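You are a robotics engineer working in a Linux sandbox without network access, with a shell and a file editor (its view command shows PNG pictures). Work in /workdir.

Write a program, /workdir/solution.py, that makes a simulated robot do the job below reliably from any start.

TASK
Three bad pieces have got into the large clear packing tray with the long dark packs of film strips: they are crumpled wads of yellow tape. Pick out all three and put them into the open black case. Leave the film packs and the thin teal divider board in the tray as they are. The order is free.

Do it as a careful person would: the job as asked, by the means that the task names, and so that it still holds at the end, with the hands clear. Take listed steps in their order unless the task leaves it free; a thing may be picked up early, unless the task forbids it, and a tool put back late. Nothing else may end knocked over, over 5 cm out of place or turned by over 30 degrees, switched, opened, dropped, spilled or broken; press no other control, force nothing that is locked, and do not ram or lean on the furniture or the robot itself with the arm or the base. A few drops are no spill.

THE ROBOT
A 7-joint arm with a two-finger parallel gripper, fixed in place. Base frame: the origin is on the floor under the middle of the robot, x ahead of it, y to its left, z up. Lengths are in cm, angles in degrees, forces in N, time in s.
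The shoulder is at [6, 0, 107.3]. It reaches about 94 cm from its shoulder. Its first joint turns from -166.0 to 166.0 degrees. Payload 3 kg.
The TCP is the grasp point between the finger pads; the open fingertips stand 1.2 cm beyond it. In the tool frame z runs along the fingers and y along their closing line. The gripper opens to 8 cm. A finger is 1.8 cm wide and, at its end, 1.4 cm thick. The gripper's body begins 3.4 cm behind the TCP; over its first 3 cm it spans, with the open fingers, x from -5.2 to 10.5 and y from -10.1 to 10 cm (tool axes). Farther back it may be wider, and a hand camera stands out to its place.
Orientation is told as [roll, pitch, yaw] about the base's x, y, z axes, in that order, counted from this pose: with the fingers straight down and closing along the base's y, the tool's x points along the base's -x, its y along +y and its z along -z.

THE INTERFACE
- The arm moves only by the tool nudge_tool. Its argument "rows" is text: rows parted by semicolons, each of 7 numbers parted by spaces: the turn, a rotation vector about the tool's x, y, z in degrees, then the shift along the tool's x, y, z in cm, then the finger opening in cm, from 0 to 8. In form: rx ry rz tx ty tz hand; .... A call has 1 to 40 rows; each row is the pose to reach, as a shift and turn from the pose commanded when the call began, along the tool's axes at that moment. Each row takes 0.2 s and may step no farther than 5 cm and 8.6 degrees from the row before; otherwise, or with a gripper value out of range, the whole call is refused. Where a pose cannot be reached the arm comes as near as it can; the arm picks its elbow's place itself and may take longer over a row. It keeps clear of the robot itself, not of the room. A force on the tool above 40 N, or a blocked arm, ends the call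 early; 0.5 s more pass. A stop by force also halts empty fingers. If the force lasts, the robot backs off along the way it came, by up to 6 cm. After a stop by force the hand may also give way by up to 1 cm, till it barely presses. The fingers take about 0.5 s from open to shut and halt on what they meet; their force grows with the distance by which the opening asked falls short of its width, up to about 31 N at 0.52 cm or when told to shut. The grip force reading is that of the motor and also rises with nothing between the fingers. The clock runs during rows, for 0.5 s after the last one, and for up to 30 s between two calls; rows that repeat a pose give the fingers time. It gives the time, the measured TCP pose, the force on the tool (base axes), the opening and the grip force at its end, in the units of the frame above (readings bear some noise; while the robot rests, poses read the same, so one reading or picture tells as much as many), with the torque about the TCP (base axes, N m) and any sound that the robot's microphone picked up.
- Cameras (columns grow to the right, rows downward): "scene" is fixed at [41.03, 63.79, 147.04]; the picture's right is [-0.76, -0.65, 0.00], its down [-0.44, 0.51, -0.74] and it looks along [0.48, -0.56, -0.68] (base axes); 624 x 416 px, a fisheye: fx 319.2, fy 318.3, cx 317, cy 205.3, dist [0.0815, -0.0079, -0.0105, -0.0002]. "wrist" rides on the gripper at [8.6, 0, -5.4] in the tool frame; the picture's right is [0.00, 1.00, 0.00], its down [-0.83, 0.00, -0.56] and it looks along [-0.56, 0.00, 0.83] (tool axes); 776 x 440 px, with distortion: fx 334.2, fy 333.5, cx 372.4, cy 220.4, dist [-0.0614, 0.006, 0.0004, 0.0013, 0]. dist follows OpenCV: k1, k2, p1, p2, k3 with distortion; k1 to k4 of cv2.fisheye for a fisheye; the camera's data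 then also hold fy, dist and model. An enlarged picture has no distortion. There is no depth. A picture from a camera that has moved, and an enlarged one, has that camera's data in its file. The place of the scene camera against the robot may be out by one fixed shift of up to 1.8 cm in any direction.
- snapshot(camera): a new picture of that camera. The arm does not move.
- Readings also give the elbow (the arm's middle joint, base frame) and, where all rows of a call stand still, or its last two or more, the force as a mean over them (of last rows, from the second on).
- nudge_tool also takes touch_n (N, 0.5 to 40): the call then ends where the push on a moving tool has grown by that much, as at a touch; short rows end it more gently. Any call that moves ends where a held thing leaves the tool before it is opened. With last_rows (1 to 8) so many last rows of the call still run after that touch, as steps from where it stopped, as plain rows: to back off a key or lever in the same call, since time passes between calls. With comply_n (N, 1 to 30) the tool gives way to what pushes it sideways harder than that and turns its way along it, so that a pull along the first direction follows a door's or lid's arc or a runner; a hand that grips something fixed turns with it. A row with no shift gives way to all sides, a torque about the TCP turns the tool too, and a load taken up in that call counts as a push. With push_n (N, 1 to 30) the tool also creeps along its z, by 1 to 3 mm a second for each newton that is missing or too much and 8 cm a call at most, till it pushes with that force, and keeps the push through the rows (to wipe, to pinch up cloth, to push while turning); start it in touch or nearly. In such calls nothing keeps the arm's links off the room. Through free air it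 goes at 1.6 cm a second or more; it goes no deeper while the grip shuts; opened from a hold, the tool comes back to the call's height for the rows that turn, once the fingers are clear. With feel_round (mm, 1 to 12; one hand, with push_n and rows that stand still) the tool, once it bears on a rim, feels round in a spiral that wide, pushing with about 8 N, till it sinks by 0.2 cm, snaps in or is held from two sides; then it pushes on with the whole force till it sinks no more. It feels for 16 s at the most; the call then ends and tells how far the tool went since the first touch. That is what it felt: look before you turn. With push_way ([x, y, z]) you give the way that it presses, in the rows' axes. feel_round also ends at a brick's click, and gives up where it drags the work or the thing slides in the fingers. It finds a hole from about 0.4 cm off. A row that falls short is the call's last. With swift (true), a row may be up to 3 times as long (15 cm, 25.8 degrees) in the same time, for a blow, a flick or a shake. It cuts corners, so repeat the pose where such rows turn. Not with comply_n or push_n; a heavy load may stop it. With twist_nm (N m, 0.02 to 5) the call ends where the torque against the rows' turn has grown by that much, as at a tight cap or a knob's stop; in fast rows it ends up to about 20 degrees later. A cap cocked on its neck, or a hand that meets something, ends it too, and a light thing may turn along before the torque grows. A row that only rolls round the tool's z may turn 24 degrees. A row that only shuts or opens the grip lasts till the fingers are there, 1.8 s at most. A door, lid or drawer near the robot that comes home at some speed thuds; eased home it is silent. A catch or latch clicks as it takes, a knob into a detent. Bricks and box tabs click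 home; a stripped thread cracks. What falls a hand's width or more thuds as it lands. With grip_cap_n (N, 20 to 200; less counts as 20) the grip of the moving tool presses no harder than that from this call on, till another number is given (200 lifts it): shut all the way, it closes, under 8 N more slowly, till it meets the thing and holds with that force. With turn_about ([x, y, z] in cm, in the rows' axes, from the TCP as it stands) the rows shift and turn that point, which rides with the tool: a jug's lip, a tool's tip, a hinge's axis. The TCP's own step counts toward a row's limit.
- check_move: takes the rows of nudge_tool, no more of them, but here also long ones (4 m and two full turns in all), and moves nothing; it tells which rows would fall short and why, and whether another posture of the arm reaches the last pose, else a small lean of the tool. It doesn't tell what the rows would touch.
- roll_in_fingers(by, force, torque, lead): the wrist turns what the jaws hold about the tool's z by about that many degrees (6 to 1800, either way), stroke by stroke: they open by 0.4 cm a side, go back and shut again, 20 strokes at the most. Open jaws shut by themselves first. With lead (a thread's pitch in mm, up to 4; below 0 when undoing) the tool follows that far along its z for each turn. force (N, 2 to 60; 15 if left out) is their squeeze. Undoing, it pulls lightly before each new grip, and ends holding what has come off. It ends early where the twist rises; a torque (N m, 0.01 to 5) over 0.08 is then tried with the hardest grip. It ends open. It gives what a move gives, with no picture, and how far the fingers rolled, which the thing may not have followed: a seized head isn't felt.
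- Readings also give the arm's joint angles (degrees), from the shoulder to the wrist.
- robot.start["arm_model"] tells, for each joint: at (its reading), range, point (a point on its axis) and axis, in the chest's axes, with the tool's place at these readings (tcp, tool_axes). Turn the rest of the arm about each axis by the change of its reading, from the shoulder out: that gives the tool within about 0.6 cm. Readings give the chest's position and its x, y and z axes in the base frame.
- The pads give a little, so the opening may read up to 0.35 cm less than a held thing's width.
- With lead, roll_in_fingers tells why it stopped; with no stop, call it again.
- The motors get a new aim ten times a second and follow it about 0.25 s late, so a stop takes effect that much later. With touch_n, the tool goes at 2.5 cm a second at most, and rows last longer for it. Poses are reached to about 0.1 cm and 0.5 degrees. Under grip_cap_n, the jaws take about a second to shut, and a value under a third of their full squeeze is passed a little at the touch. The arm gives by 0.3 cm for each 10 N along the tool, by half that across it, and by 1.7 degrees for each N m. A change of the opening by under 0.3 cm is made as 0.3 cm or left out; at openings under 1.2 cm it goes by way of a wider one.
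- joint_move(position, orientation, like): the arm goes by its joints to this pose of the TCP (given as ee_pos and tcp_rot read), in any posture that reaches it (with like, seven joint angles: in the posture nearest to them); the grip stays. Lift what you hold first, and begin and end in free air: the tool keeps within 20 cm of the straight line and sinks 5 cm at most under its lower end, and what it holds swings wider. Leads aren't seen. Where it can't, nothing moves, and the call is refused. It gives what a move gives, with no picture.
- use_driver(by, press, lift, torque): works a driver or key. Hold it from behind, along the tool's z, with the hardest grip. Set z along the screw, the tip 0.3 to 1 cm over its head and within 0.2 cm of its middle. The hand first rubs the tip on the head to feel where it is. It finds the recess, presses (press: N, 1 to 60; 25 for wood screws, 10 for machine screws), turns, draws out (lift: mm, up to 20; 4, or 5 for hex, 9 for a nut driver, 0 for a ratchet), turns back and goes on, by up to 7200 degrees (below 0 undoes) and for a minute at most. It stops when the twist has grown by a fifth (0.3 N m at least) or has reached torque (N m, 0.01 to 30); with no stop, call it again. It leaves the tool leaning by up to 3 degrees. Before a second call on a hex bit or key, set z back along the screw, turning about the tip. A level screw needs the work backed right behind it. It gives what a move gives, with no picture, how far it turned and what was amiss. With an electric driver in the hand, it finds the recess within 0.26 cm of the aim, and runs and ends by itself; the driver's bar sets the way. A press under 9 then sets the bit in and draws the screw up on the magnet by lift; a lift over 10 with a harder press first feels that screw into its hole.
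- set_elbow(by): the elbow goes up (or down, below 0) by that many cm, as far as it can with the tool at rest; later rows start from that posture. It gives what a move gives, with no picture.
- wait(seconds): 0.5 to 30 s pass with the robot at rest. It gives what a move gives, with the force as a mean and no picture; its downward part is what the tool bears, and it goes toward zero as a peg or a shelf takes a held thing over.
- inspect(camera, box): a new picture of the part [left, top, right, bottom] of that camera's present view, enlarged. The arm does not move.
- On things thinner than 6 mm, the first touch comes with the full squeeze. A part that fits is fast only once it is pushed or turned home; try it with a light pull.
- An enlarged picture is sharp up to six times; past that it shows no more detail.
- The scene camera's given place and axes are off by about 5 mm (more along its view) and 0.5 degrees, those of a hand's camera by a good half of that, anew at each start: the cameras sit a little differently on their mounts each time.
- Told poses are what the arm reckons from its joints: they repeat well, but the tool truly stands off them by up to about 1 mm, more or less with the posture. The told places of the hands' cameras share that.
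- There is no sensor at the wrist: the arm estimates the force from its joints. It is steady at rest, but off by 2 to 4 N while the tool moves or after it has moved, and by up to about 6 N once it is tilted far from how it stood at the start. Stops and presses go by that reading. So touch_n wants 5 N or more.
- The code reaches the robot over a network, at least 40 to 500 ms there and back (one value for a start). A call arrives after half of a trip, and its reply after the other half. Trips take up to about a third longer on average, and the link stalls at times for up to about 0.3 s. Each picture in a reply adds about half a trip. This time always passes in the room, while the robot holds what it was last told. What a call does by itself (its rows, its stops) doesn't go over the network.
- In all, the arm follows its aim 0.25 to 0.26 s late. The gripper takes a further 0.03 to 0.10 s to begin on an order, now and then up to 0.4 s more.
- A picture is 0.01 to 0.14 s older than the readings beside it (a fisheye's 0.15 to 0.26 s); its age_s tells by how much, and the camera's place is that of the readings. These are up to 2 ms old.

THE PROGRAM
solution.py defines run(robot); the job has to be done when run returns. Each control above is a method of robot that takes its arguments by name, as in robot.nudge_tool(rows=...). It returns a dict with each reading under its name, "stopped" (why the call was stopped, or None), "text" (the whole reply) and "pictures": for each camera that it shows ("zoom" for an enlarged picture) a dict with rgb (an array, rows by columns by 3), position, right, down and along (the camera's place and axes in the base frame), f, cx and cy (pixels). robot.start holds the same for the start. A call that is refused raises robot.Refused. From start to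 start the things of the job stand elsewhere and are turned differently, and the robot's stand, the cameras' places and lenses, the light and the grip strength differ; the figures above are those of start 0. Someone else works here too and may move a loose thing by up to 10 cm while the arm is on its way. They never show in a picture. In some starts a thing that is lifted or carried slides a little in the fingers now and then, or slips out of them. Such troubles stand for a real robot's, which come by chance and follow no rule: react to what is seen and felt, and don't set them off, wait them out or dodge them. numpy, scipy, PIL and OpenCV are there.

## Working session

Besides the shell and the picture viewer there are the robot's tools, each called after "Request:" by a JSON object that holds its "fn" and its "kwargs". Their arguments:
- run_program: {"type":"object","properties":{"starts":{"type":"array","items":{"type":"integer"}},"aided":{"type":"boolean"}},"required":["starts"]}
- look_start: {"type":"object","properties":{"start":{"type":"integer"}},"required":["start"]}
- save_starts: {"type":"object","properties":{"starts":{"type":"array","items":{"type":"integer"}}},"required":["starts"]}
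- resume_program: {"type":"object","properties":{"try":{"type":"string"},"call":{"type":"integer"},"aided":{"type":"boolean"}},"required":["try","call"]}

Start 0 reads:
time_s: 0.0
ee_pos: [44.82, -9.64, 105.13]
tcp_rot: [-0.1, 0.0, 0.0]
ft_force: [0.0, 0.0, 0.0]
torque: [0.0, 0.0, 0.0]
gripper_width: 8.01
gripper_force: 0.0
joint angles: [-12.9, -24.6, -0.9, 147.0, -0.5, 57.5, -13.6]
elbow: [0.5, 1.1, 139.5]
chest position: [0.0, -0.02, 107.3]
chest axes: [[1.0, 0.0, 0.0], [0.0, 1.0, 0.0], [0.0, 0.0, 1.0]]
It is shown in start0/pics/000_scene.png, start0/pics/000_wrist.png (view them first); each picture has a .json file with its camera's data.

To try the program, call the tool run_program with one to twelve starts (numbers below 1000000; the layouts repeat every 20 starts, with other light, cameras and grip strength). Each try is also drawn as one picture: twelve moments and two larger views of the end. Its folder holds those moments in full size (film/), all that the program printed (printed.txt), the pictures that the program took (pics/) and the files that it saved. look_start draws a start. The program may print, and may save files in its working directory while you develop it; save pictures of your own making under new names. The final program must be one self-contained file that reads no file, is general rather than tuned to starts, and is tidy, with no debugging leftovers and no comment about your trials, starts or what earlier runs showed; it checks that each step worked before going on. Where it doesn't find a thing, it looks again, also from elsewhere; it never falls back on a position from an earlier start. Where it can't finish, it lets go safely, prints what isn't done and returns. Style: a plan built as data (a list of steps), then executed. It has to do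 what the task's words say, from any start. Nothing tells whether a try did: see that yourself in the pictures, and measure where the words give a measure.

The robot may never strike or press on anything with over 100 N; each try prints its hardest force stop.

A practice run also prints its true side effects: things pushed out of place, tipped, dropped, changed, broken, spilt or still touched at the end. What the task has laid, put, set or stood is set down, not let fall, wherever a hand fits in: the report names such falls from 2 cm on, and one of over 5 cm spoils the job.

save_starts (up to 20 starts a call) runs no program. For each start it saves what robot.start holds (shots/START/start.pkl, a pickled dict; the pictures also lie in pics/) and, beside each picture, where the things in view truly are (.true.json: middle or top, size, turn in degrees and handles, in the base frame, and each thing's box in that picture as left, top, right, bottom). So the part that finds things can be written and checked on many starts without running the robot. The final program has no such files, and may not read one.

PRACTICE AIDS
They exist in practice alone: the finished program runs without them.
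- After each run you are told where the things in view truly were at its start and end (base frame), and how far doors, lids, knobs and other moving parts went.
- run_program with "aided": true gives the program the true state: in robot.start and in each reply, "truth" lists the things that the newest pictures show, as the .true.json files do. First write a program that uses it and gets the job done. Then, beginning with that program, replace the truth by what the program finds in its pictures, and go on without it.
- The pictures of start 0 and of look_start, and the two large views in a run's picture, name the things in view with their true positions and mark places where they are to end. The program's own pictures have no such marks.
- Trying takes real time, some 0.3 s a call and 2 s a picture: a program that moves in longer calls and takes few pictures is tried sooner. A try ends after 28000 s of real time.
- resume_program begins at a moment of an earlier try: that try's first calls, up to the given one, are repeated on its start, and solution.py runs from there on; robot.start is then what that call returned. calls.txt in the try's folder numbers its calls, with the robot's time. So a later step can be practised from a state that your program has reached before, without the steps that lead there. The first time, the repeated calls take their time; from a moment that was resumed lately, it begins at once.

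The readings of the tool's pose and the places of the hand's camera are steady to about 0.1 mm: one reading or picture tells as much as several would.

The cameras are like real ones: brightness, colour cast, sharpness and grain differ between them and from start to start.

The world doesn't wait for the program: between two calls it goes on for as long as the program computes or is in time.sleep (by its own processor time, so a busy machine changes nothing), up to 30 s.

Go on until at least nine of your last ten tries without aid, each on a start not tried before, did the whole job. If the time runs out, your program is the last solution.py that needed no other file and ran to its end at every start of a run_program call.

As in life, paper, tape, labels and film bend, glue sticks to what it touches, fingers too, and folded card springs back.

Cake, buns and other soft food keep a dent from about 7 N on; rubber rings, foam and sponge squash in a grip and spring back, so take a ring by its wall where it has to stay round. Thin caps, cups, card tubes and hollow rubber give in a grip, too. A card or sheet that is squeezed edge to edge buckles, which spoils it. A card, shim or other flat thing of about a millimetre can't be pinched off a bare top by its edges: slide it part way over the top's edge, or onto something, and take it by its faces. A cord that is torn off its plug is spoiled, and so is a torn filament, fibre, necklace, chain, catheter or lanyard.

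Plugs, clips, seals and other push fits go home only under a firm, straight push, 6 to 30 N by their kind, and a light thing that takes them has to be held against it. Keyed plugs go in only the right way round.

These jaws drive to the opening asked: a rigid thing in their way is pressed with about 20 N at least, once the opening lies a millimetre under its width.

```bash
cd /workdir; ls -laR . | head -50; cat start0/pics/*.json; nproc; free -g; python3 -c "import cv2, scipy, numpy; print(cv2.__version__, scipy.__version__, numpy.__version__)"; pip list 2>/dev/null
```

```text
.:
total 16
drwxr-xr-x  4 agent agent 4096 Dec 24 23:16 .
drwxr-xr-x 22 root  root  4096 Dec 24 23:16 ..
drwxr-xr-x  2 agent agent 4096 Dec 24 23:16 pics
drwxr-xr-x  3 agent agent 4096 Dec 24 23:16 start0

./pics:
total 8
drwxr-xr-x 2 agent agent 4096 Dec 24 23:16 .
drwxr-xr-x 4 agent agent 4096 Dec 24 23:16 ..

./start0:
total 12
drwxr-xr-x 3 agent agent 4096 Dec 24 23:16 .
drwxr-xr-x 4 agent agent 4096 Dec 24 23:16 ..
drwxr-xr-x 2 agent agent 4096 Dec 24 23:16 pics

./start0/pics:
total 716
drwxr-xr-x 2 agent agent   4096 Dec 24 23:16 .
drwxr-xr-x 3 agent agent   4096 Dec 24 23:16 ..
-rw-r--r-- 1 agent agent    275 Jan  1  1970 000_scene.json
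-rw-r--r-- 1 agent agent 332943 Jan  1  1970 000_scene.png
-rw-r--r-- 1 agent agent    270 Jan  1  1970 000_wrist.json
-rw-r--r-- 1 agent agent 377789 Jan  1  1970 000_wrist.png
{"position": [41.03, 63.79, 147.04], "right": [-0.7593, -0.6508, 0.0], "down": [-0.4409, 0.5144, -0.7355], "along": [0.4787, -0.5584, -0.6775], "f": 319.2, "cx": 317.0, "cy": 205.3, "fy": 318.3, "dist": [0.0815, -0.0079, -0.0105, -0.0002], "model": "fisheye", "age_s": 0.203}{"position": [36.3, -9.68, 110.65], "right": [0.0011, 1.0, -0.001], "down": [0.8261, -0.0003, 0.5635], "along": [0.5635, -0.0014, -0.8261], "f": 334.2, "cx": 372.4, "cy": 220.4, "fy": 333.5, "dist": [-0.0614, 0.006, 0.0004, 0.0013, 0], "model": "radial", "age_s": 0.022}2
               total        used        free      shared  buff/cache   available
Mem:               3           0           3           0           0           3
Swap:              0           0           0
4.12.0 1.16.1 2.3.5
```

View /workdir/start0/pics/000_scene.png

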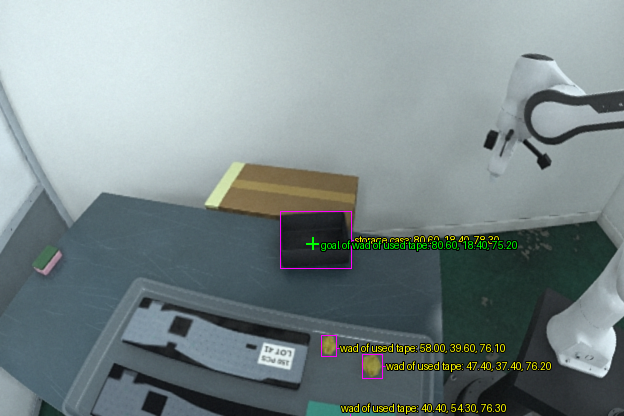

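View /workdir/start0/pics/000_wrist.png

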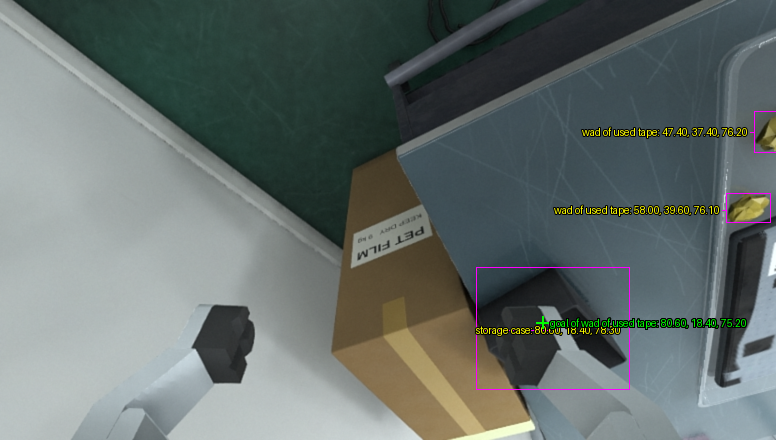

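Request:
{"fn": "save_starts", "kwargs": {"starts": [0,1,2,3,4,5,6,7,8,9,10,11,12,13,14,15,16,17,18,19]}}

```text
shots/0: start.pkl, pics/000_scene.true.json, pics/000_wrist.true.json
shots/1: start.pkl, pics/000_scene.true.json, pics/000_wrist.true.json
shots/2: start.pkl, pics/000_scene.true.json, pics/000_wrist.true.json
shots/3: start.pkl, pics/000_scene.true.json, pics/000_wrist.true.json
shots/4: start.pkl, pics/000_scene.true.json, pics/000_wrist.true.json
shots/5: start.pkl, pics/000_scene.true.json, pics/000_wrist.true.json
shots/6: start.pkl, pics/000_scene.true.json, pics/000_wrist.true.json
shots/7: start.pkl, pics/000_scene.true.json, pics/000_wrist.true.json
shots/8: start.pkl, pics/000_scene.true.json, pics/000_wrist.true.json
shots/9: start.pkl, pics/000_scene.true.json, pics/000_wrist.true.json
shots/10: start.pkl, pics/000_scene.true.json, pics/000_wrist.true.json
shots/11: start.pkl, pics/000_scene.true.json, pics/000_wrist.true.json
shots/12: start.pkl, pics/000_scene.true.json, pics/000_wrist.true.json
shots/13: start.pkl, pics/000_scene.true.json, pics/000_wrist.true.json
shots/14: start.pkl, pics/000_scene.true.json, pics/000_wrist.true.json
shots/15: start.pkl, pics/000_scene.true.json, pics/000_wrist.true.json
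shots/16: start.pkl, pics/000_scene.true.json, pics/000_wrist.true.json
shots/17: start.pkl, pics/000_scene.true.json, pics/000_wrist.true.json
shots/18: start.pkl, pics/000_scene.true.json, pics/000_wrist.true.json
shots/19: start.pkl, pics/000_scene.true.json, pics/000_wrist.true.json
```

```bash
cd /workdir; ls -R shots/0; cat shots/0/pics/*.true.json; python3 -c "
import pickle
s=pickle.load(open('shots/0/start.pkl','rb'))
for k,v in s.items():
    if k=='pictures':
        for c,p in v.items(): print(c,{a:(b if a!='rgb' else b.shape) for a,b in p.items()})
    else: print(k,':',v)
"
```

```text
shots/0:
pics
start.pkl

shots/0/pics:
000_scene.json
000_scene.png
000_scene.true.json
000_wrist.json
000_wrist.png
000_wrist.true.json
{"time_s": 0.0, "things": [{"name": "wad of used tape", "centre": [47.4, 37.4, 76.2], "size": [5.4, 4.3, 2.7], "yaw": -45.0, "tilt": 0, "foot_top_z": [74.9, 77.6], "box": [362, 354, 382, 378]}, {"name": "storage case", "centre": [80.6, 18.4, 78.3], "size": [19.0, 14.0, 7.6], "yaw": 45.0, "tilt": 0, "foot_top_z": [74.5, 82.1], "box": [280, 211, 351, 268]}, {"name": "wad of used tape", "centre": [40.4, 54.3, 76.3], "size": [4.5, 3.6, 2.2], "yaw": -45.0, "tilt": 0, "foot_top_z": [75.2, 77.4], "box": [341, 435, 360, 458]}, {"name": "wad of used tape", "centre": [58.0, 39.6, 76.1], "size": [4.9, 3.6, 2.5], "yaw": -45.0, "tilt": 0, "foot_top_z": [74.9, 77.4], "box": [321, 335, 336, 356]}]}{"time_s": 0.0, "things": [{"name": "wad of used tape", "centre": [47.4, 37.4, 76.2], "size": [5.4, 4.3, 2.7], "yaw": -45.0, "tilt": 0, "foot_top_z": [74.9, 77.6], "box": [754, 111, 787, 152]}, {"name": "storage case", "centre": [80.6, 18.4, 78.3], "size": [19.0, 14.0, 7.6], "yaw": 45.0, "tilt": 0, "foot_top_z": [74.5, 82.1], "box": [476, 267, 629, 389]}, {"name":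 "wad of used tape", "centre": [40.4, 54.3, 76.3], "size": [4.5, 3.6, 2.2], "yaw": -45.0, "tilt": 0, "foot_top_z": [75.2, 77.4]}, {"name": "wad of used tape", "centre": [58.0, 39.6, 76.1], "size": [4.9, 3.6, 2.5], "yaw": -45.0, "tilt": 0, "foot_top_z": [74.9, 77.4], "box": [726, 193, 770, 222]}]}stopped : None
text : time_s: 0.0
ee_pos: [44.82, -9.64, 105.13]
tcp_rot: [-0.1, 0.0, 0.0]
ft_force: [0.0, 0.0, 0.0]
torque: [0.0, 0.0, 0.0]
gripper_width: 8.01
gripper_force: 0.0
joint angles: [-12.9, -24.6, -0.9, 147.0, -0.5, 57.5, -13.6]
elbow: [0.5, 1.1, 139.5]
chest position: [0.0, -0.02, 107.3]
chest axes: [[1.0, 0.0, 0.0], [0.0, 1.0, 0.0], [0.0, 0.0, 1.0]]
time_s : 0.0
ee_pos : [44.82, -9.64, 105.13]
tcp_rot : [-0.1, 0.0, 0.0]
ft_force : [0.0, 0.0, 0.0]
torque : [0.0, 0.0, 0.0]
gripper_width : 8.01
gripper_force : 0.0
joint angles : [-12.9, -24.6, -0.9, 147.0, -0.5, 57.5, -13.6]
elbow : [0.5, 1.1, 139.5]
chest position : [0.0, -0.02, 107.3]
chest axes : [[1.0, 0.0, 0.0], [0.0, 1.0, 0.0], [0.0, 0.0, 1.0]]
scene {'position': array([ 41.03,  63.79, 147.04]), 'right': array([-0.7593, -0.6508,  0.    ]), 'down': array([-0.4409,  0.5144, -0.7355]), 'along': array([ 0.4787, -0.5584, -0.6775]), 'f': 319.2, 'cx': 317.0, 'cy': 205.3, 'fy': 318.3, 'dist': array([ 0.0815, -0.0079, -0.0105, -0.0002]), 'model': 'fisheye', 'age_s': 0.203, 'rgb': (416, 624, 3)}
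wrist {'position': array([ 36.3 ,  -9.68, 110.65]), 'right': array([ 0.0011,  1.    , -0.001 ]), 'down': array([ 8.261e-01, -3.000e-04,  5.635e-01]), 'along': array([ 0.5635, -0.0014, -0.8261]), 'f': 334.2, 'cx': 372.4, 'cy': 220.4, 'fy': 333.5, 'dist': array([-0.0614,  0.006 ,  0.0004,  0.0013,  0.    ]), 'model': 'radial', 'age_s': 0.022, 'rgb': (440, 776, 3)}
arm_model : {'at': [-12.95, -24.59, -0.95, 147.04, -0.52, 57.52, -13.56], 'range': [[-164.0, 164.0], [-99.0, 99.0], [-164.0, 164.0], [6.0, 174.0], [-164.0, 164.0], [-33.0, 179.0], [-209.0, 119.0]], 'point': [[6.0, 0.0, 0.0], [6.0, 0.0, 0.0], [-6.82, 2.95, 28.73], [0.46, 1.13, 32.17], [36.25, -7.57, 18.53], [36.25, -7.57, 18.53], [44.81, -9.64, 7.83]], 'axis': [[0.0, 0.0, 1.0], [0.2241, 0.9746, 0.0], [-0.4056, 0.0932, 0.9093], [0.2387, 0.9711, 0.0069], [0.8204, -0.1978, -0.5365], [0.234, 0.9723, -0.0008], [0.0003, -0.0009, -1.0]], 'slides': [False, False, False, False, False, False, False], 'tcp': [44.81, -9.64, -2.17], 'tool_axes': [[-1.0, -0.0004, -0.0003], [-0.0004, 1.0, -0.0009], [0.0003, -0.0009, -1.0]]}
```

```bash
cd /workdir; mkdir -p dev; cat > dev/mont.py <<'E'
import pickle, numpy as np, cv2
for cam in ['scene','wrist']:
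  for part in range(2):
    ims=[]
    for i in range(part*10,part*10+10):
        s=pickle.load(open(f'shots/{i}/start.pkl','rb'))
        im=s['pictures'][cam]['rgb'][:,:,::-1].copy()
        im=cv2.resize(im,(624,416) if cam=='scene' else (620,352))
        cv2.putText(im,str(i),(10,30),0,1,(0,0,255),2)
        ims.append(im)
    ims+= [np.zeros_like(ims[0])]*2
    cv2.imwrite(f'dev/m_{cam}{part}.png',np.vstack([np.hstack(ims[r*3:r*3+3]) for r in range(4)]))
E
python3 dev/mont.py
```

```text
(no output)
```

View /workdir/dev/m_scene0.png

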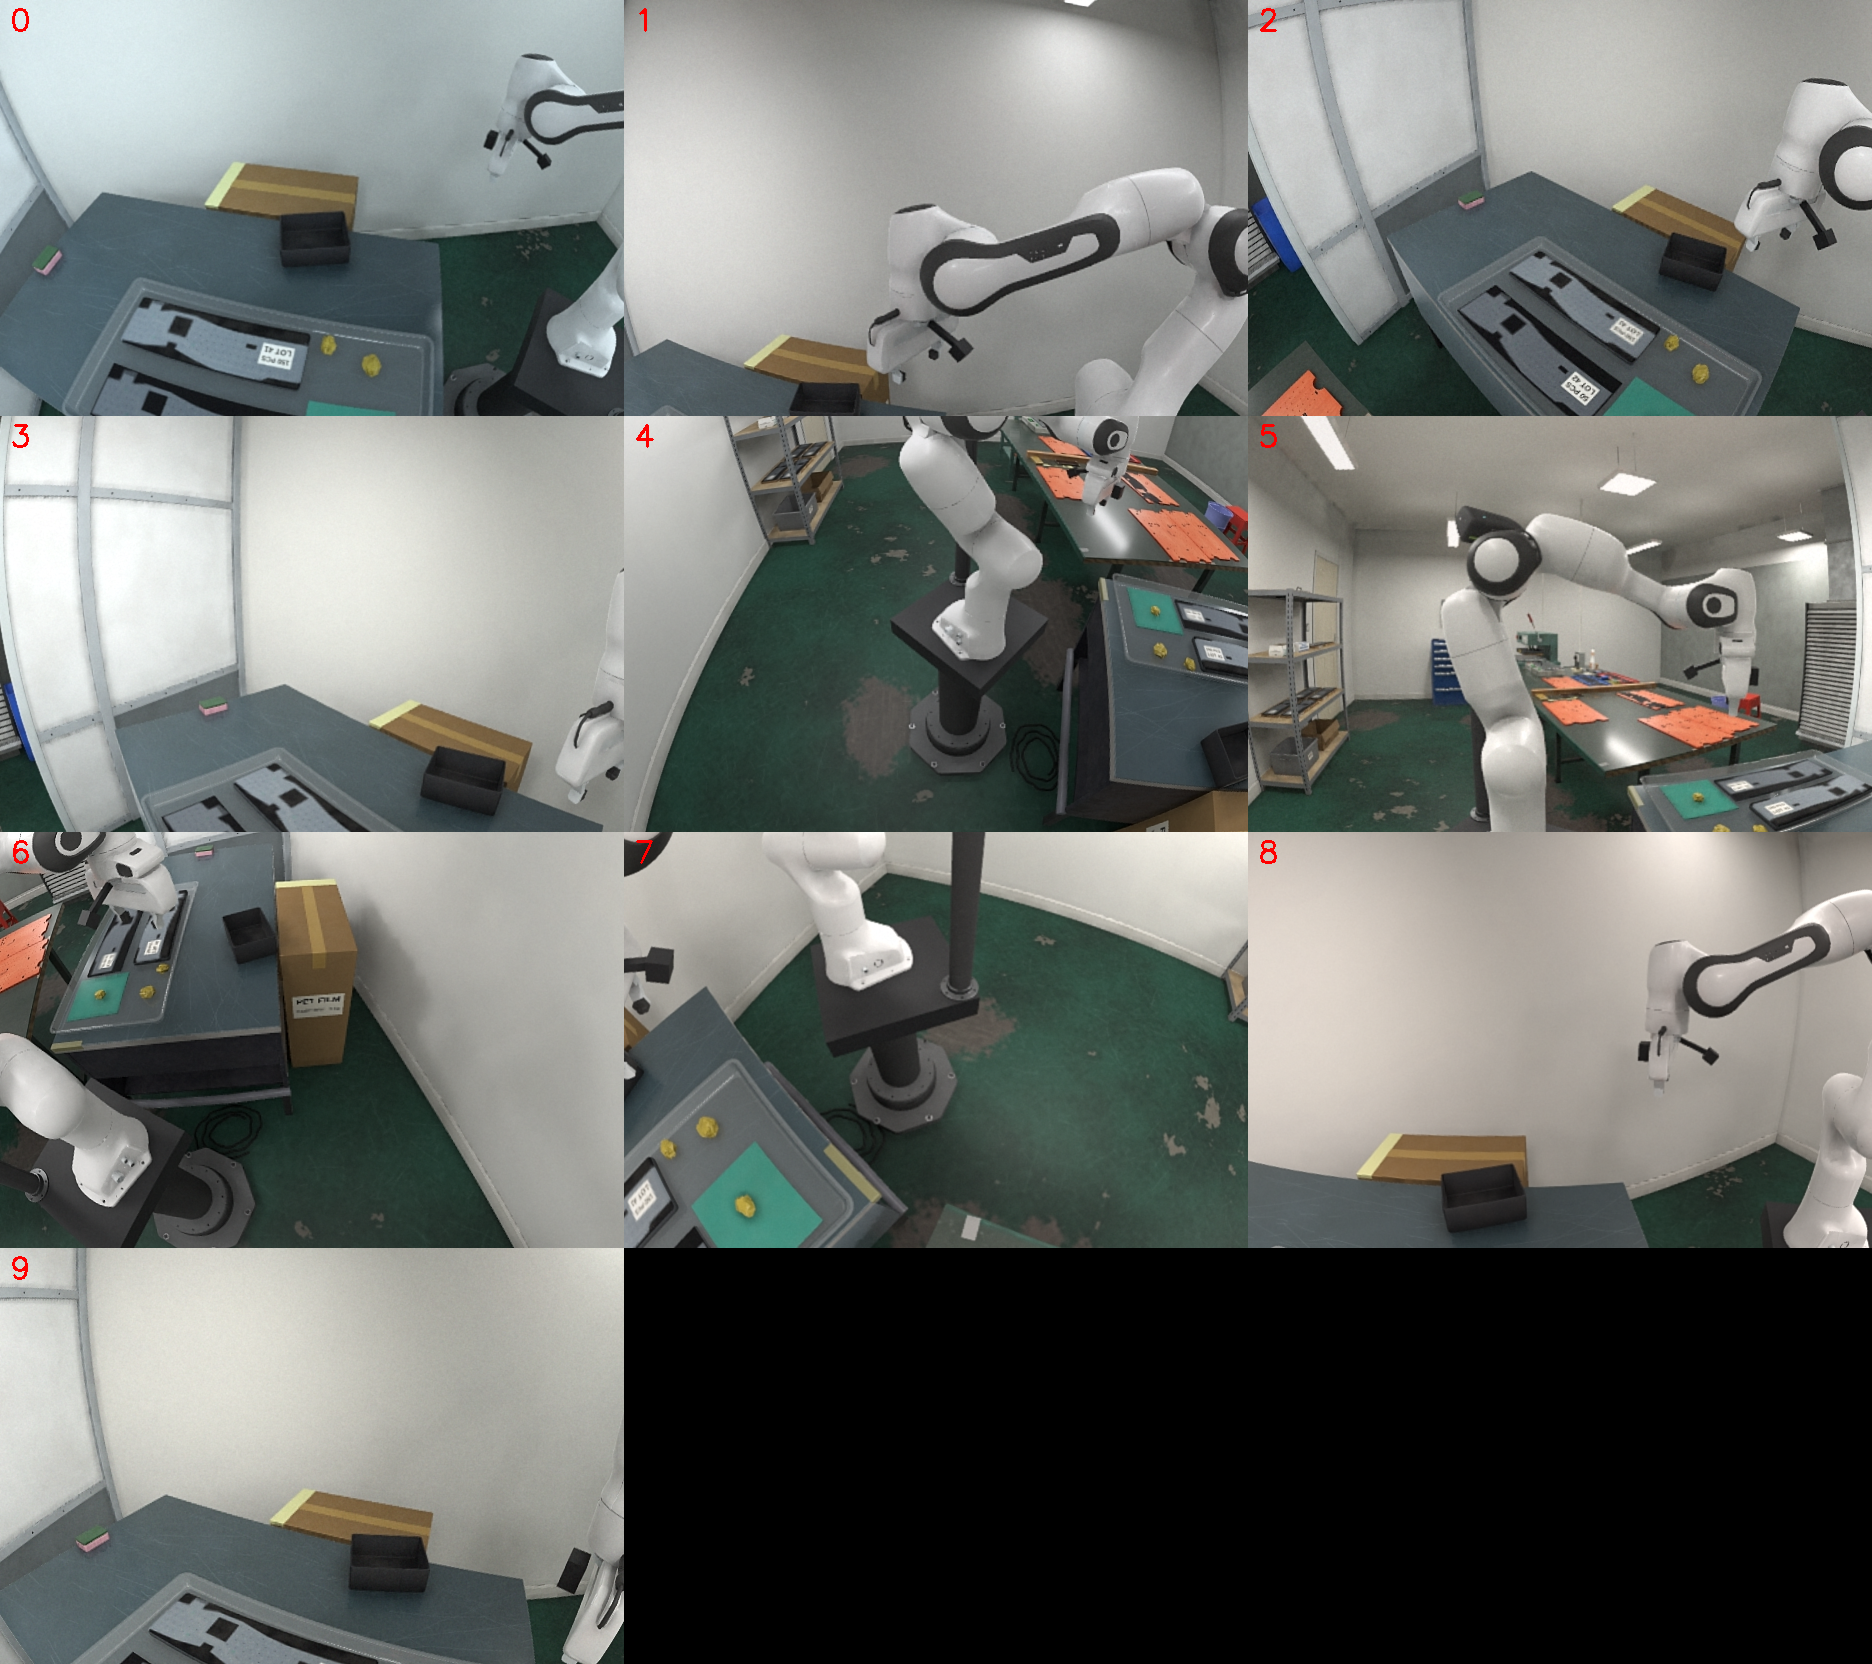

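View /workdir/dev/m_scene1.png

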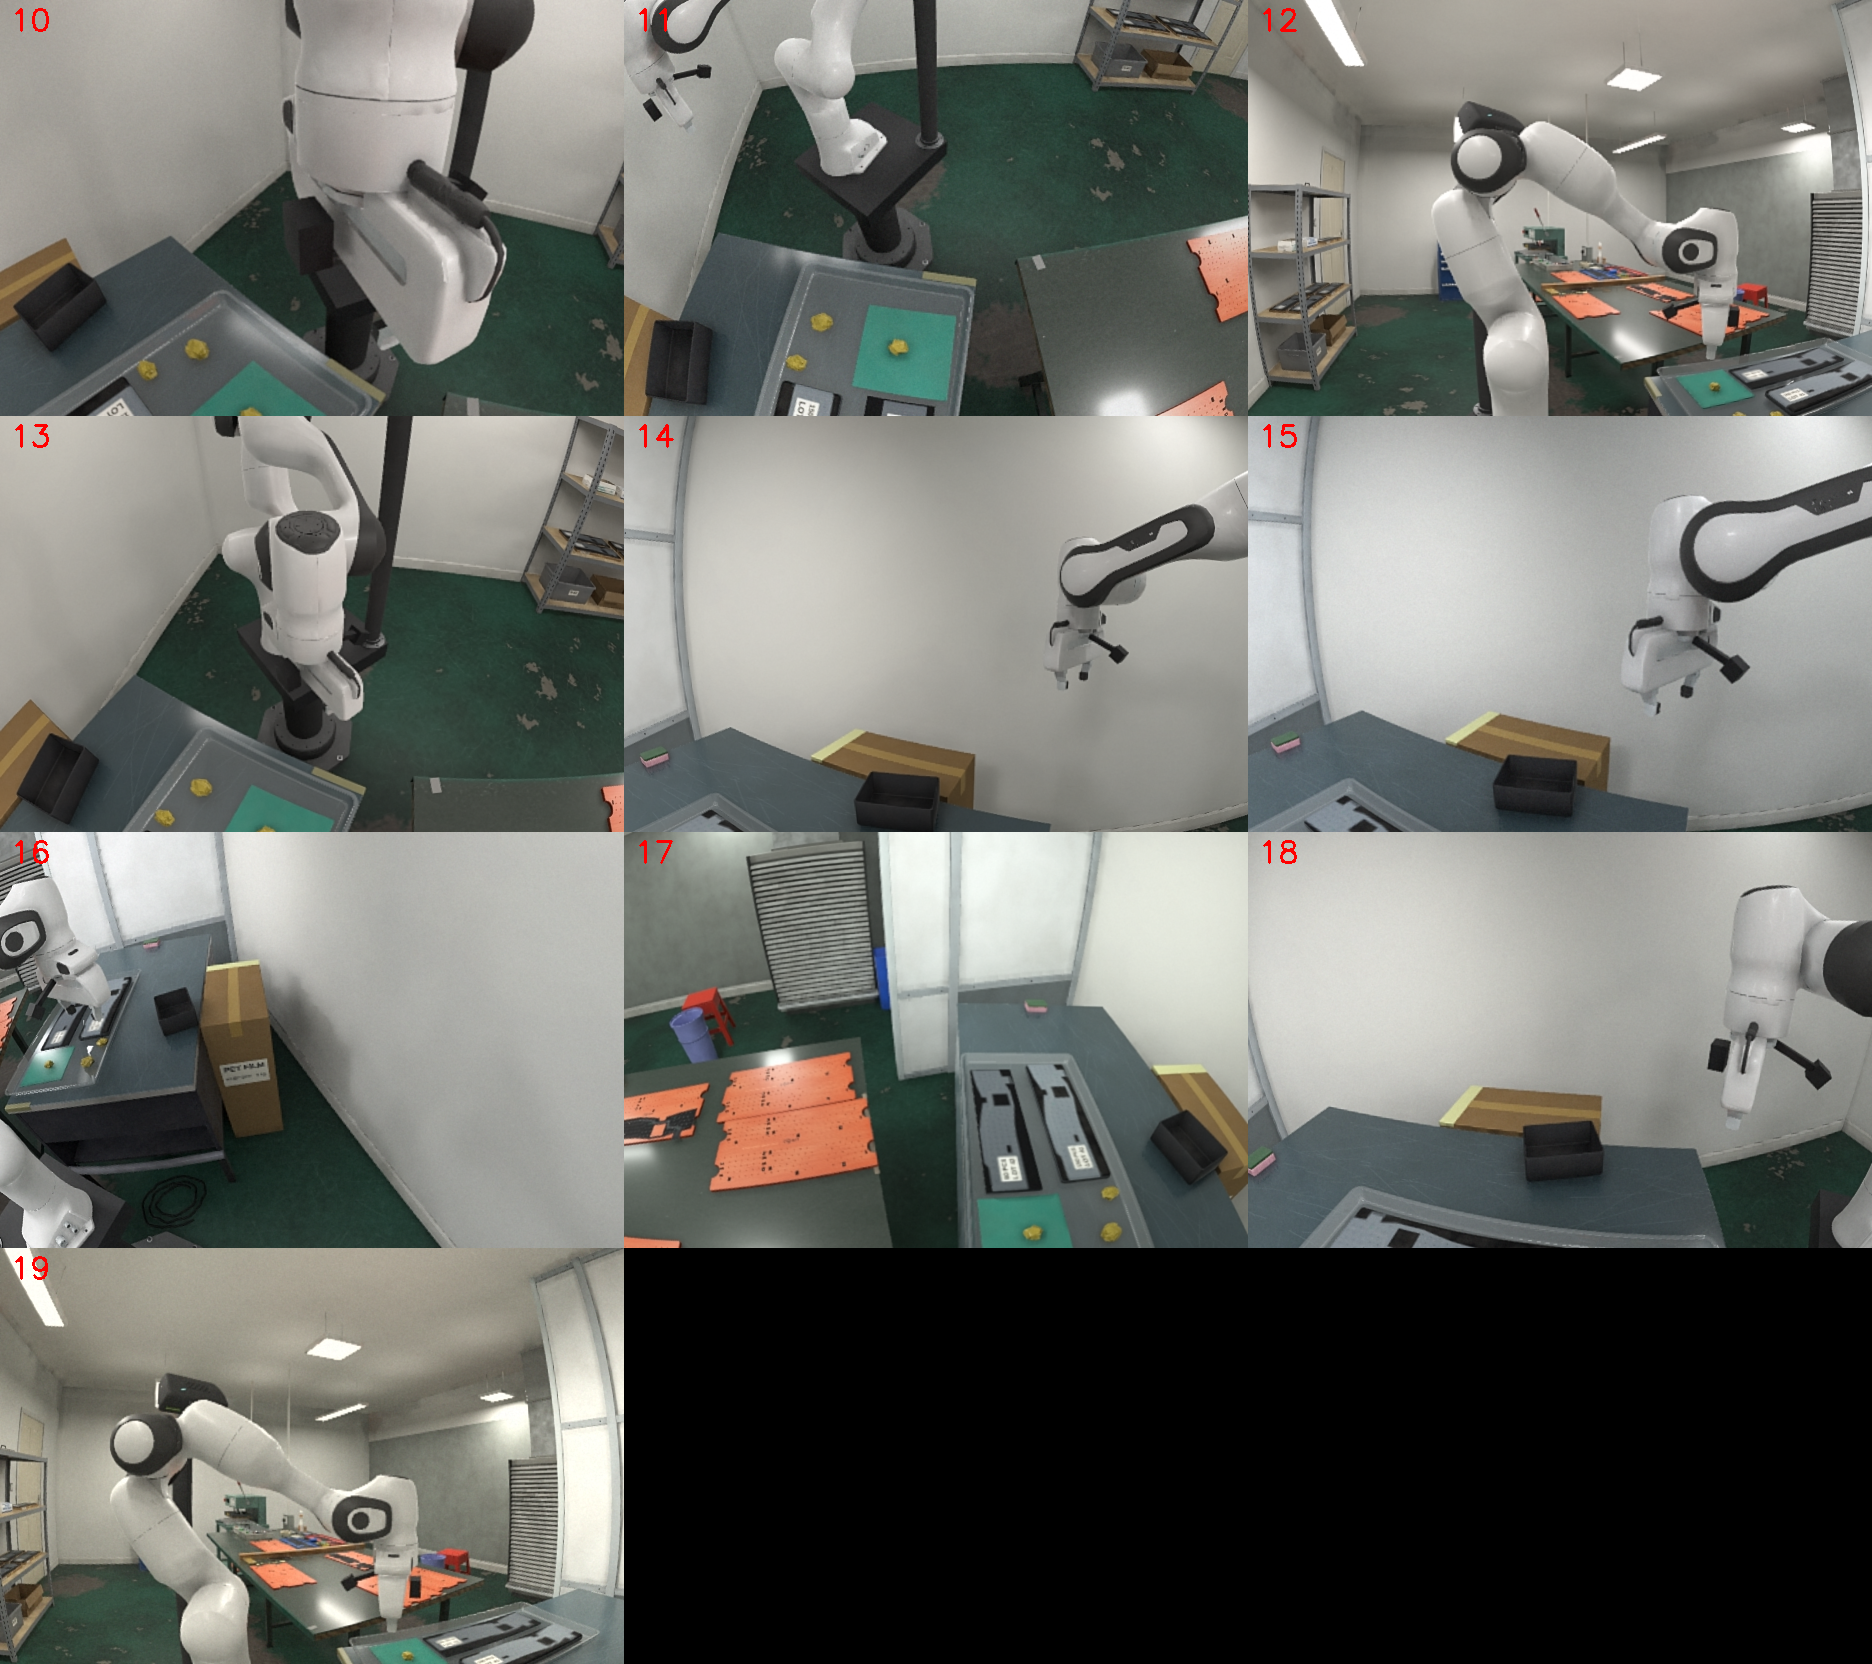

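```bash
cd /workdir; python3 -c "
import pickle,json
for i in range(20):
    s=pickle.load(open(f'shots/{i}/start.pkl','rb'))
    print(i,s['ee_pos'],s['tcp_rot'],s['chest position'],s['pictures']['scene']['position'],s['pictures']['scene']['along'], s['joint angles'])
    th={}
    for c in ['scene','wrist']:
        for t in json.load(open(f'shots/{i}/pics/000_{c}.true.json'))['things']:
            th[(t['name'],tuple(t['centre']))]=t
    for k in sorted(th):
        t=th[k];print('    ',t['name'][:8],t['centre'],t['size'],t['yaw'],t['tilt'],t['foot_top_z'])
"
```

```text
0 [44.82, -9.64, 105.13] [-0.1, 0.0, 0.0] [0.0, -0.02, 107.3] [ 41.03  63.79 147.04] [ 0.4787 -0.5584 -0.6775] [-12.9, -24.6, -0.9, 147.0, -0.5, 57.5, -13.6]
     storage  [80.6, 18.4, 78.3] [19.0, 14.0, 7.6] 45.0 0 [74.5, 82.1]
     wad of u [40.4, 54.3, 76.3] [4.5, 3.6, 2.2] -45.0 0 [75.2, 77.4]
     wad of u [47.4, 37.4, 76.2] [5.4, 4.3, 2.7] -45.0 0 [74.9, 77.6]
     wad of u [58.0, 39.6, 76.1] [4.9, 3.6, 2.5] -45.0 0 [74.9, 77.4]
1 [39.21, 12.11, 112.73] [0.0, 0.1, 0.1] [-0.01, 0.01, 107.3] [  6.33  48.33 148.21] [ 0.6186 -0.7742 -0.1336] [31.3, -37.7, -9.4, 145.1, -6.0, 72.4, 25.6]
     storage  [77.1, 11.6, 78.3] [19.0, 14.0, 7.6] -134.0 0 [74.5, 82.1]
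     wad of u [40.4, 47.3, 76.3] [4.5, 3.6, 2.2] -45.0 0 [75.2, 77.4]
     wad of u [47.4, 30.4, 76.2] [5.4, 4.3, 2.7] -45.0 0 [74.9, 77.6]
     wad of u [58.0, 32.6, 76.1] [4.9, 3.6, 2.5] -45.0 0 [74.9, 77.4]
2 [51.33, 17.3, 113.6] [0.0, 0.0, 0.0] [0.0, 0.01, 107.3] [ 23.72  64.47 147.32] [ 0.7989 -0.2458 -0.549 ] [20.4, -13.1, 0.5, 123.5, 0.1, 69.7, 20.8]
     storage  [80.6, 4.2, 78.3] [19.0, 14.0, 7.6] 45.0 0 [74.5, 82.1]
     wad of u [40.4, 40.2, 76.3] [4.5, 3.6, 2.2] -45.0 0 [75.2, 77.4]
     wad of u [47.4, 23.3, 76.2] [5.4, 4.3, 2.7] -45.0 0 [74.9, 77.6]
     wad of u [58.0, 25.5, 76.1] [4.9, 3.6, 2.5] -45.0 0 [74.9, 77.4]
3 [41.95, 22.34, 104.7] [0.1, 0.1, 0.0] [0.01, 0.0, 107.29] [ 24.06  64.55 132.07] [ 0.957  -0.2087 -0.2015] [31.4, -19.9, 0.4, 143.5, 0.3, 56.4, 31.6]
     divider  [36.5, 52.5, 75.0] [20.0, 18.5, 0.3] -59.0 0 [74.9, 75.2]
     storage  [77.1, 14.9, 78.3] [19.0, 14.0, 7.6] 45.0 0 [74.5, 82.1]
     wad of u [36.8, 50.8, 76.3] [4.5, 3.6, 2.2] -45.0 0 [75.2, 77.4]
     wad of u [43.8, 33.9, 76.2] [5.4, 4.3, 2.7] -45.0 0 [74.9, 77.6]
     wad of u [54.5, 36.1, 76.1] [4.9, 3.6, 2.5] -45.0 0 [74.9, 77.4]
4 [16.12, 34.44, 109.26] [0.1, 0.0, 0.0] [0.01, -0.01, 107.3] [ 38.99 -48.93 146.92] [-0.4696  0.4958 -0.7305] [72.5, -35.0, 1.0, 148.9, 0.7, 66.1, 73.1]
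     storage  [84.1, 14.8, 78.3] [19.0, 14.0, 7.6] 45.0 0 [74.5, 82.1]
     wad of u [43.9, 50.8, 76.3] [4.5, 3.6, 2.2] -45.0 0 [75.2, 77.4]
     wad of u [50.9, 33.9, 76.2] [5.4, 4.3, 2.7] -45.0 0 [74.9, 77.6]
     wad of u [61.5, 36.1, 76.1] [4.9, 3.6, 2.5] -45.0 0 [74.9, 77.4]
5 [44.66, 23.48, 113.2] [0.0, 0.0, 0.0] [0.01, -0.01, 107.29] [ 39.11 -48.03 132.49] [-0.4111  0.9116 -0.0053] [30.5, -18.9, 0.6, 129.7, 0.2, 69.2, 31.0]
     storage  [80.6, 11.3, 78.3] [19.0, 14.0, 7.6] 45.0 0 [74.5, 82.1]
     wad of u [40.4, 47.3, 76.3] [4.5, 3.6, 2.2] -45.0 0 [75.2, 77.4]
     wad of u [47.4, 30.4, 76.2] [5.4, 4.3, 2.7] -45.0 0 [74.9, 77.6]
     wad of u [58.0, 32.6, 76.1] [4.9, 3.6, 2.5] -45.0 0 [74.9, 77.4]
6 [40.17, -0.92, 113.47] [0.0, 0.0, 0.0] [0.01, 0.0, 107.3] [  6.14 -49.55 146.73] [ 0.5322  0.2129 -0.8194] [-1.0, -39.7, -0.4, 145.8, -0.3, 73.9, -1.3]
     storage  [80.6, 4.2, 78.3] [19.0, 14.0, 7.6] 45.0 0 [74.5, 82.1]
     wad of u [40.4, 40.2, 76.3] [4.5, 3.6, 2.2] -45.0 0 [75.2, 77.4]
     wad of u [47.4, 23.3, 76.2] [5.4, 4.3, 2.7] -45.0 0 [74.9, 77.6]
     wad of u [58.0, 25.5, 76.1] [4.9, 3.6, 2.5] -45.0 0 [74.9, 77.4]
7 [33.31, 36.75, 107.4] [0.1, 0.0, -0.1] [-0.02, -0.01, 107.29] [  4.58  63.88 130.7 ] [-0.1913 -0.5176 -0.834 ] [52.9, -15.5, 0.4, 135.2, 0.2, 60.2, 53.3]
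     divider  [36.5, 52.5, 75.0] [20.0, 18.5, 0.3] -59.0 0 [74.9, 75.2]
     storage  [77.1, 14.9, 78.3] [19.0, 14.0, 7.6] 45.0 0 [74.5, 82.1]
     wad of u [36.8, 50.8, 76.3] [4.5, 3.6, 2.2] -45.0 0 [75.2, 77.4]
     wad of u [43.8, 33.9, 76.2] [5.4, 4.3, 2.7] -45.0 0 [74.9, 77.6]
     wad of u [54.5, 36.1, 76.1] [4.9, 3.6, 2.5] -45.0 0 [74.9, 77.4]
8 [47.19, -1.37, 108.57] [0.0, 0.1, 0.0] [-0.0, -0.02, 107.3] [ 40.86  63.08 132.05] [ 0.3993 -0.893  -0.2077] [-0.5, -24.3, -1.4, 141.5, -0.6, 62.9, -1.4]
     storage  [84.1, 14.9, 78.3] [19.0, 14.0, 7.6] 45.0 0 [74.5, 82.1]
     wad of u [43.9, 50.8, 76.3] [4.5, 3.6, 2.2] -45.0 0 [75.2, 77.4]
     wad of u [50.9, 33.9, 76.2] [5.4, 4.3, 2.7] -45.0 0 [74.9, 77.6]
     wad of u [61.5, 36.1, 76.1] [4.9, 3.6, 2.5] -45.0 0 [74.9, 77.4]
9 [36.86, 29.56, 103.55] [0.0, 0.0, 0.0] [0.0, -0.0, 107.28] [ 41.6   63.75 131.78] [ 0.7427 -0.5796 -0.3355] [49.9, -18.4, -6.0, 143.9, -2.3, 54.5, 45.6]
     divider  [40.0, 49.0, 75.0] [20.0, 18.5, 0.3] -59.0 0 [74.9, 75.2]
     storage  [80.6, 11.3, 78.3] [19.0, 14.0, 7.6] 45.0 0 [74.5, 82.1]
     wad of u [40.4, 47.3, 76.3] [4.5, 3.6, 2.2] -45.0 0 [75.2, 77.4]
     wad of u [47.4, 30.4, 76.2] [5.4, 4.3, 2.7] -45.0 0 [74.9, 77.6]
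     wad of u [58.0, 32.6, 76.1] [4.9, 3.6, 2.5] -45.0 0 [74.9, 77.4]
10 [28.26, 48.38, 112.08] [0.0, 0.0, 0.0] [0.01, 0.01, 107.29] [ 39.33  63.29 131.37] [-0.3145 -0.7921 -0.5232] [63.3, -4.5, 2.0, 116.4, 0.2, 68.1, 65.2]
     divider  [40.1, 41.9, 75.0] [20.0, 18.5, 0.3] -59.0 0 [74.9, 75.2]
     storage  [80.6, 4.2, 78.3] [19.0, 14.0, 7.6] 45.0 0 [74.5, 82.1]
     wad of u [40.4, 40.2, 76.3] [4.5, 3.6, 2.2] -45.0 0 [75.2, 77.4]
     wad of u [47.4, 23.3, 76.2] [5.4, 4.3, 2.7] -45.0 0 [74.9, 77.6]
     wad of u [58.0, 25.5, 76.1] [4.9, 3.6, 2.5] -45.0 0 [74.9, 77.4]
11 [36.89, -7.0, 110.82] [-0.2, 0.1, 0.2] [0.02, -0.02, 107.31] [ 39.04  64.27 146.72] [-0.4465 -0.3399 -0.8277] [-2.1, -44.9, -8.9, 152.4, -6.8, 72.3, -6.5]
     storage  [77.1, 14.9, 78.3] [19.0, 14.0, 7.6] 45.0 0 [74.5, 82.1]
     wad of u [36.8, 50.8, 76.3] [4.5, 3.6, 2.2] -45.0 0 [75.2, 77.4]
     wad of u [43.8, 33.9, 76.2] [5.4, 4.3, 2.7] -45.0 0 [74.9, 77.6]
     wad of u [54.5, 36.1, 76.1] [4.9, 3.6, 2.5] -45.0 0 [74.9, 77.4]
12 [40.28, 20.56, 103.41] [0.0, -0.1, 0.1] [-0.0, 0.0, 107.3] [ 39.1  -48.04 132.56] [-0.4185  0.9078  0.0276] [30.8, -23.3, 0.1, 148.7, 0.1, 54.6, 30.8]
     divider  [43.6, 52.5, 75.0] [20.0, 18.5, 0.3] -59.0 0 [74.9, 75.2]
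     storage  [84.1, 14.9, 78.3] [19.0, 14.0, 7.6] 45.0 0 [74.5, 82.1]
     wad of u [43.9, 50.8, 76.3] [4.5, 3.6, 2.2] -45.0 0 [75.2, 77.4]
     wad of u [50.9, 33.9, 76.2] [5.4, 4.3, 2.7] -45.0 0 [74.9, 77.6]
     wad of u [61.5, 36.1, 76.1] [4.9, 3.6, 2.5] -45.0 0 [74.9, 77.4]
13 [21.72, 38.21, 103.82] [0.0, 0.0, 0.1] [0.01, 0.0, 107.29] [ 39.06  63.72 147.05] [-0.436  -0.596  -0.6744] [66.8, -21.1, 0.8, 146.1, 0.4, 55.1, 67.3]
     divider  [40.0, 49.0, 75.0] [20.0, 18.5, 0.3] -59.0 0 [74.9, 75.2]
     storage  [80.6, 11.3, 78.3] [19.0, 14.0, 7.6] 45.0 0 [74.5, 82.1]
     wad of u [40.4, 47.3, 76.3] [4.5, 3.6, 2.2] -45.0 0 [75.2, 77.4]
     wad of u [47.4, 30.4, 76.2] [5.4, 4.3, 2.7] -45.0 0 [74.9, 77.6]
     wad of u [58.0, 32.6, 76.1] [4.9, 3.6, 2.5] -45.0 0 [74.9, 77.4]
14 [54.59, -10.68, 112.61] [0.0, 0.0, 0.0] [-0.02, 0.0, 107.31] [ 23.66  48.65 132.28] [ 0.7732 -0.6256 -0.104 ] [-1.0, -10.9, -10.7, 122.5, -2.2, 68.3, -10.7]
     storage  [84.1, 14.9, 78.3] [19.0, 14.0, 7.6] 45.0 0 [74.5, 82.1]
     wad of u [50.9, 33.9, 76.2] [5.4, 4.3, 2.7] -45.0 0 [74.9, 77.6]
     wad of u [61.5, 36.1, 76.1] [4.9, 3.6, 2.5] -45.0 0 [74.9, 77.4]
15 [47.75, 8.4, 112.44] [0.0, 0.1, 0.0] [0.01, 0.0, 107.3] [ 23.67  48.68 132.16] [ 0.7756 -0.6121 -0.1541] [10.2, -23.3, 1.0, 134.9, 0.4, 68.5, 11.0]
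     storage  [80.6, 11.3, 78.3] [19.0, 14.0, 7.6] 45.0 0 [74.5, 82.1]
     wad of u [40.4, 47.3, 76.3] [4.5, 3.6, 2.2] -45.0 0 [75.2, 77.4]
     wad of u [47.4, 30.4, 76.2] [5.4, 4.3, 2.7] -45.0 0 [74.9, 77.6]
     wad of u [58.0, 32.5, 76.1] [4.9, 3.6, 2.5] -45.0 0 [74.9, 77.4]
16 [37.95, -4.68, 113.67] [0.0, 0.0, 0.0] [-0.0, 0.02, 107.29] [  6.6  -64.57 147.12] [ 0.7415  0.1986 -0.6409] [-0.4, -43.7, -6.3, 147.8, -4.5, 75.8, -3.9]
     storage  [84.1, 14.8, 78.3] [19.0, 14.0, 7.6] 45.0 0 [74.5, 82.1]
     wad of u [43.9, 50.8, 76.3] [4.5, 3.6, 2.2] -45.0 0 [75.2, 77.4]
     wad of u [50.9, 33.9, 76.2] [5.4, 4.3, 2.7] -45.0 0 [74.9, 77.6]
     wad of u [61.5, 36.1, 76.1] [4.9, 3.6, 2.5] -45.0 0 [74.9, 77.4]
17 [42.81, 3.18, 105.48] [0.0, 0.0, 0.0] [-0.0, 0.0, 107.29] [  6.56  50.89 147.3 ] [ 0.7242  0.4109 -0.5538] [4.8, -30.8, 0.2, 151.5, 0.0, 59.3, 4.9]
     storage  [80.6, 11.3, 78.3] [19.0, 14.0, 7.6] 45.0 0 [74.5, 82.1]
     wad of u [40.4, 47.3, 76.3] [4.5, 3.6, 2.2] -45.0 0 [75.2, 77.4]
     wad of u [47.4, 30.4, 76.2] [5.4, 4.3, 2.7] -45.0 0 [74.9, 77.6]
     wad of u [58.0, 32.6, 76.1] [4.9, 3.6, 2.5] -45.0 0 [74.9, 77.4]
18 [42.16, 20.58, 109.29] [0.0, 0.0, 0.0] [-0.0, -0.0, 107.29] [ 41.22  63.36 131.81] [ 0.5658 -0.7614 -0.3164] [28.0, -24.0, 1.5, 140.1, 0.7, 63.9, 29.1]
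     divider  [40.1, 49.0, 75.0] [20.0, 18.5, 0.3] -59.0 0 [74.9, 75.2]
     storage  [80.6, 11.3, 78.3] [19.0, 14.0, 7.6] 45.0 0 [74.5, 82.1]
     wad of u [40.4, 47.3, 76.3] [4.5, 3.6, 2.2] -45.0 0 [75.2, 77.4]
     wad of u [47.4, 30.4, 76.2] [5.4, 4.3, 2.7] -45.0 0 [74.9, 77.6]
     wad of u [58.0, 32.5, 76.1] [4.9, 3.6, 2.5] -45.0 0 [74.9, 77.4]
19 [36.83, 15.03, 104.25] [0.0, 0.0, 0.1] [-0.01, 0.0, 107.29] [ 39.37 -47.95 132.68] [-0.2917  0.9528  0.0839] [26.0, -35.4, 0.0, 156.7, 0.0, 58.7, 25.9]
     divider  [40.0, 49.0, 75.0] [20.0, 18.5, 0.3] -59.0 0 [74.9, 75.2]
     storage  [80.6, 11.3, 78.3] [19.0, 14.0, 7.6] 45.0 0 [74.5, 82.1]
     wad of u [40.4, 47.3, 76.3] [4.5, 3.6, 2.2] -45.0 0 [75.2, 77.4]
     wad of u [47.4, 30.4, 76.2] [5.4, 4.3, 2.7] -45.0 0 [74.9, 77.6]
     wad of u [58.0, 32.6, 76.1] [4.9, 3.6, 2.5] -45.0 0 [74.9, 77.4]
```

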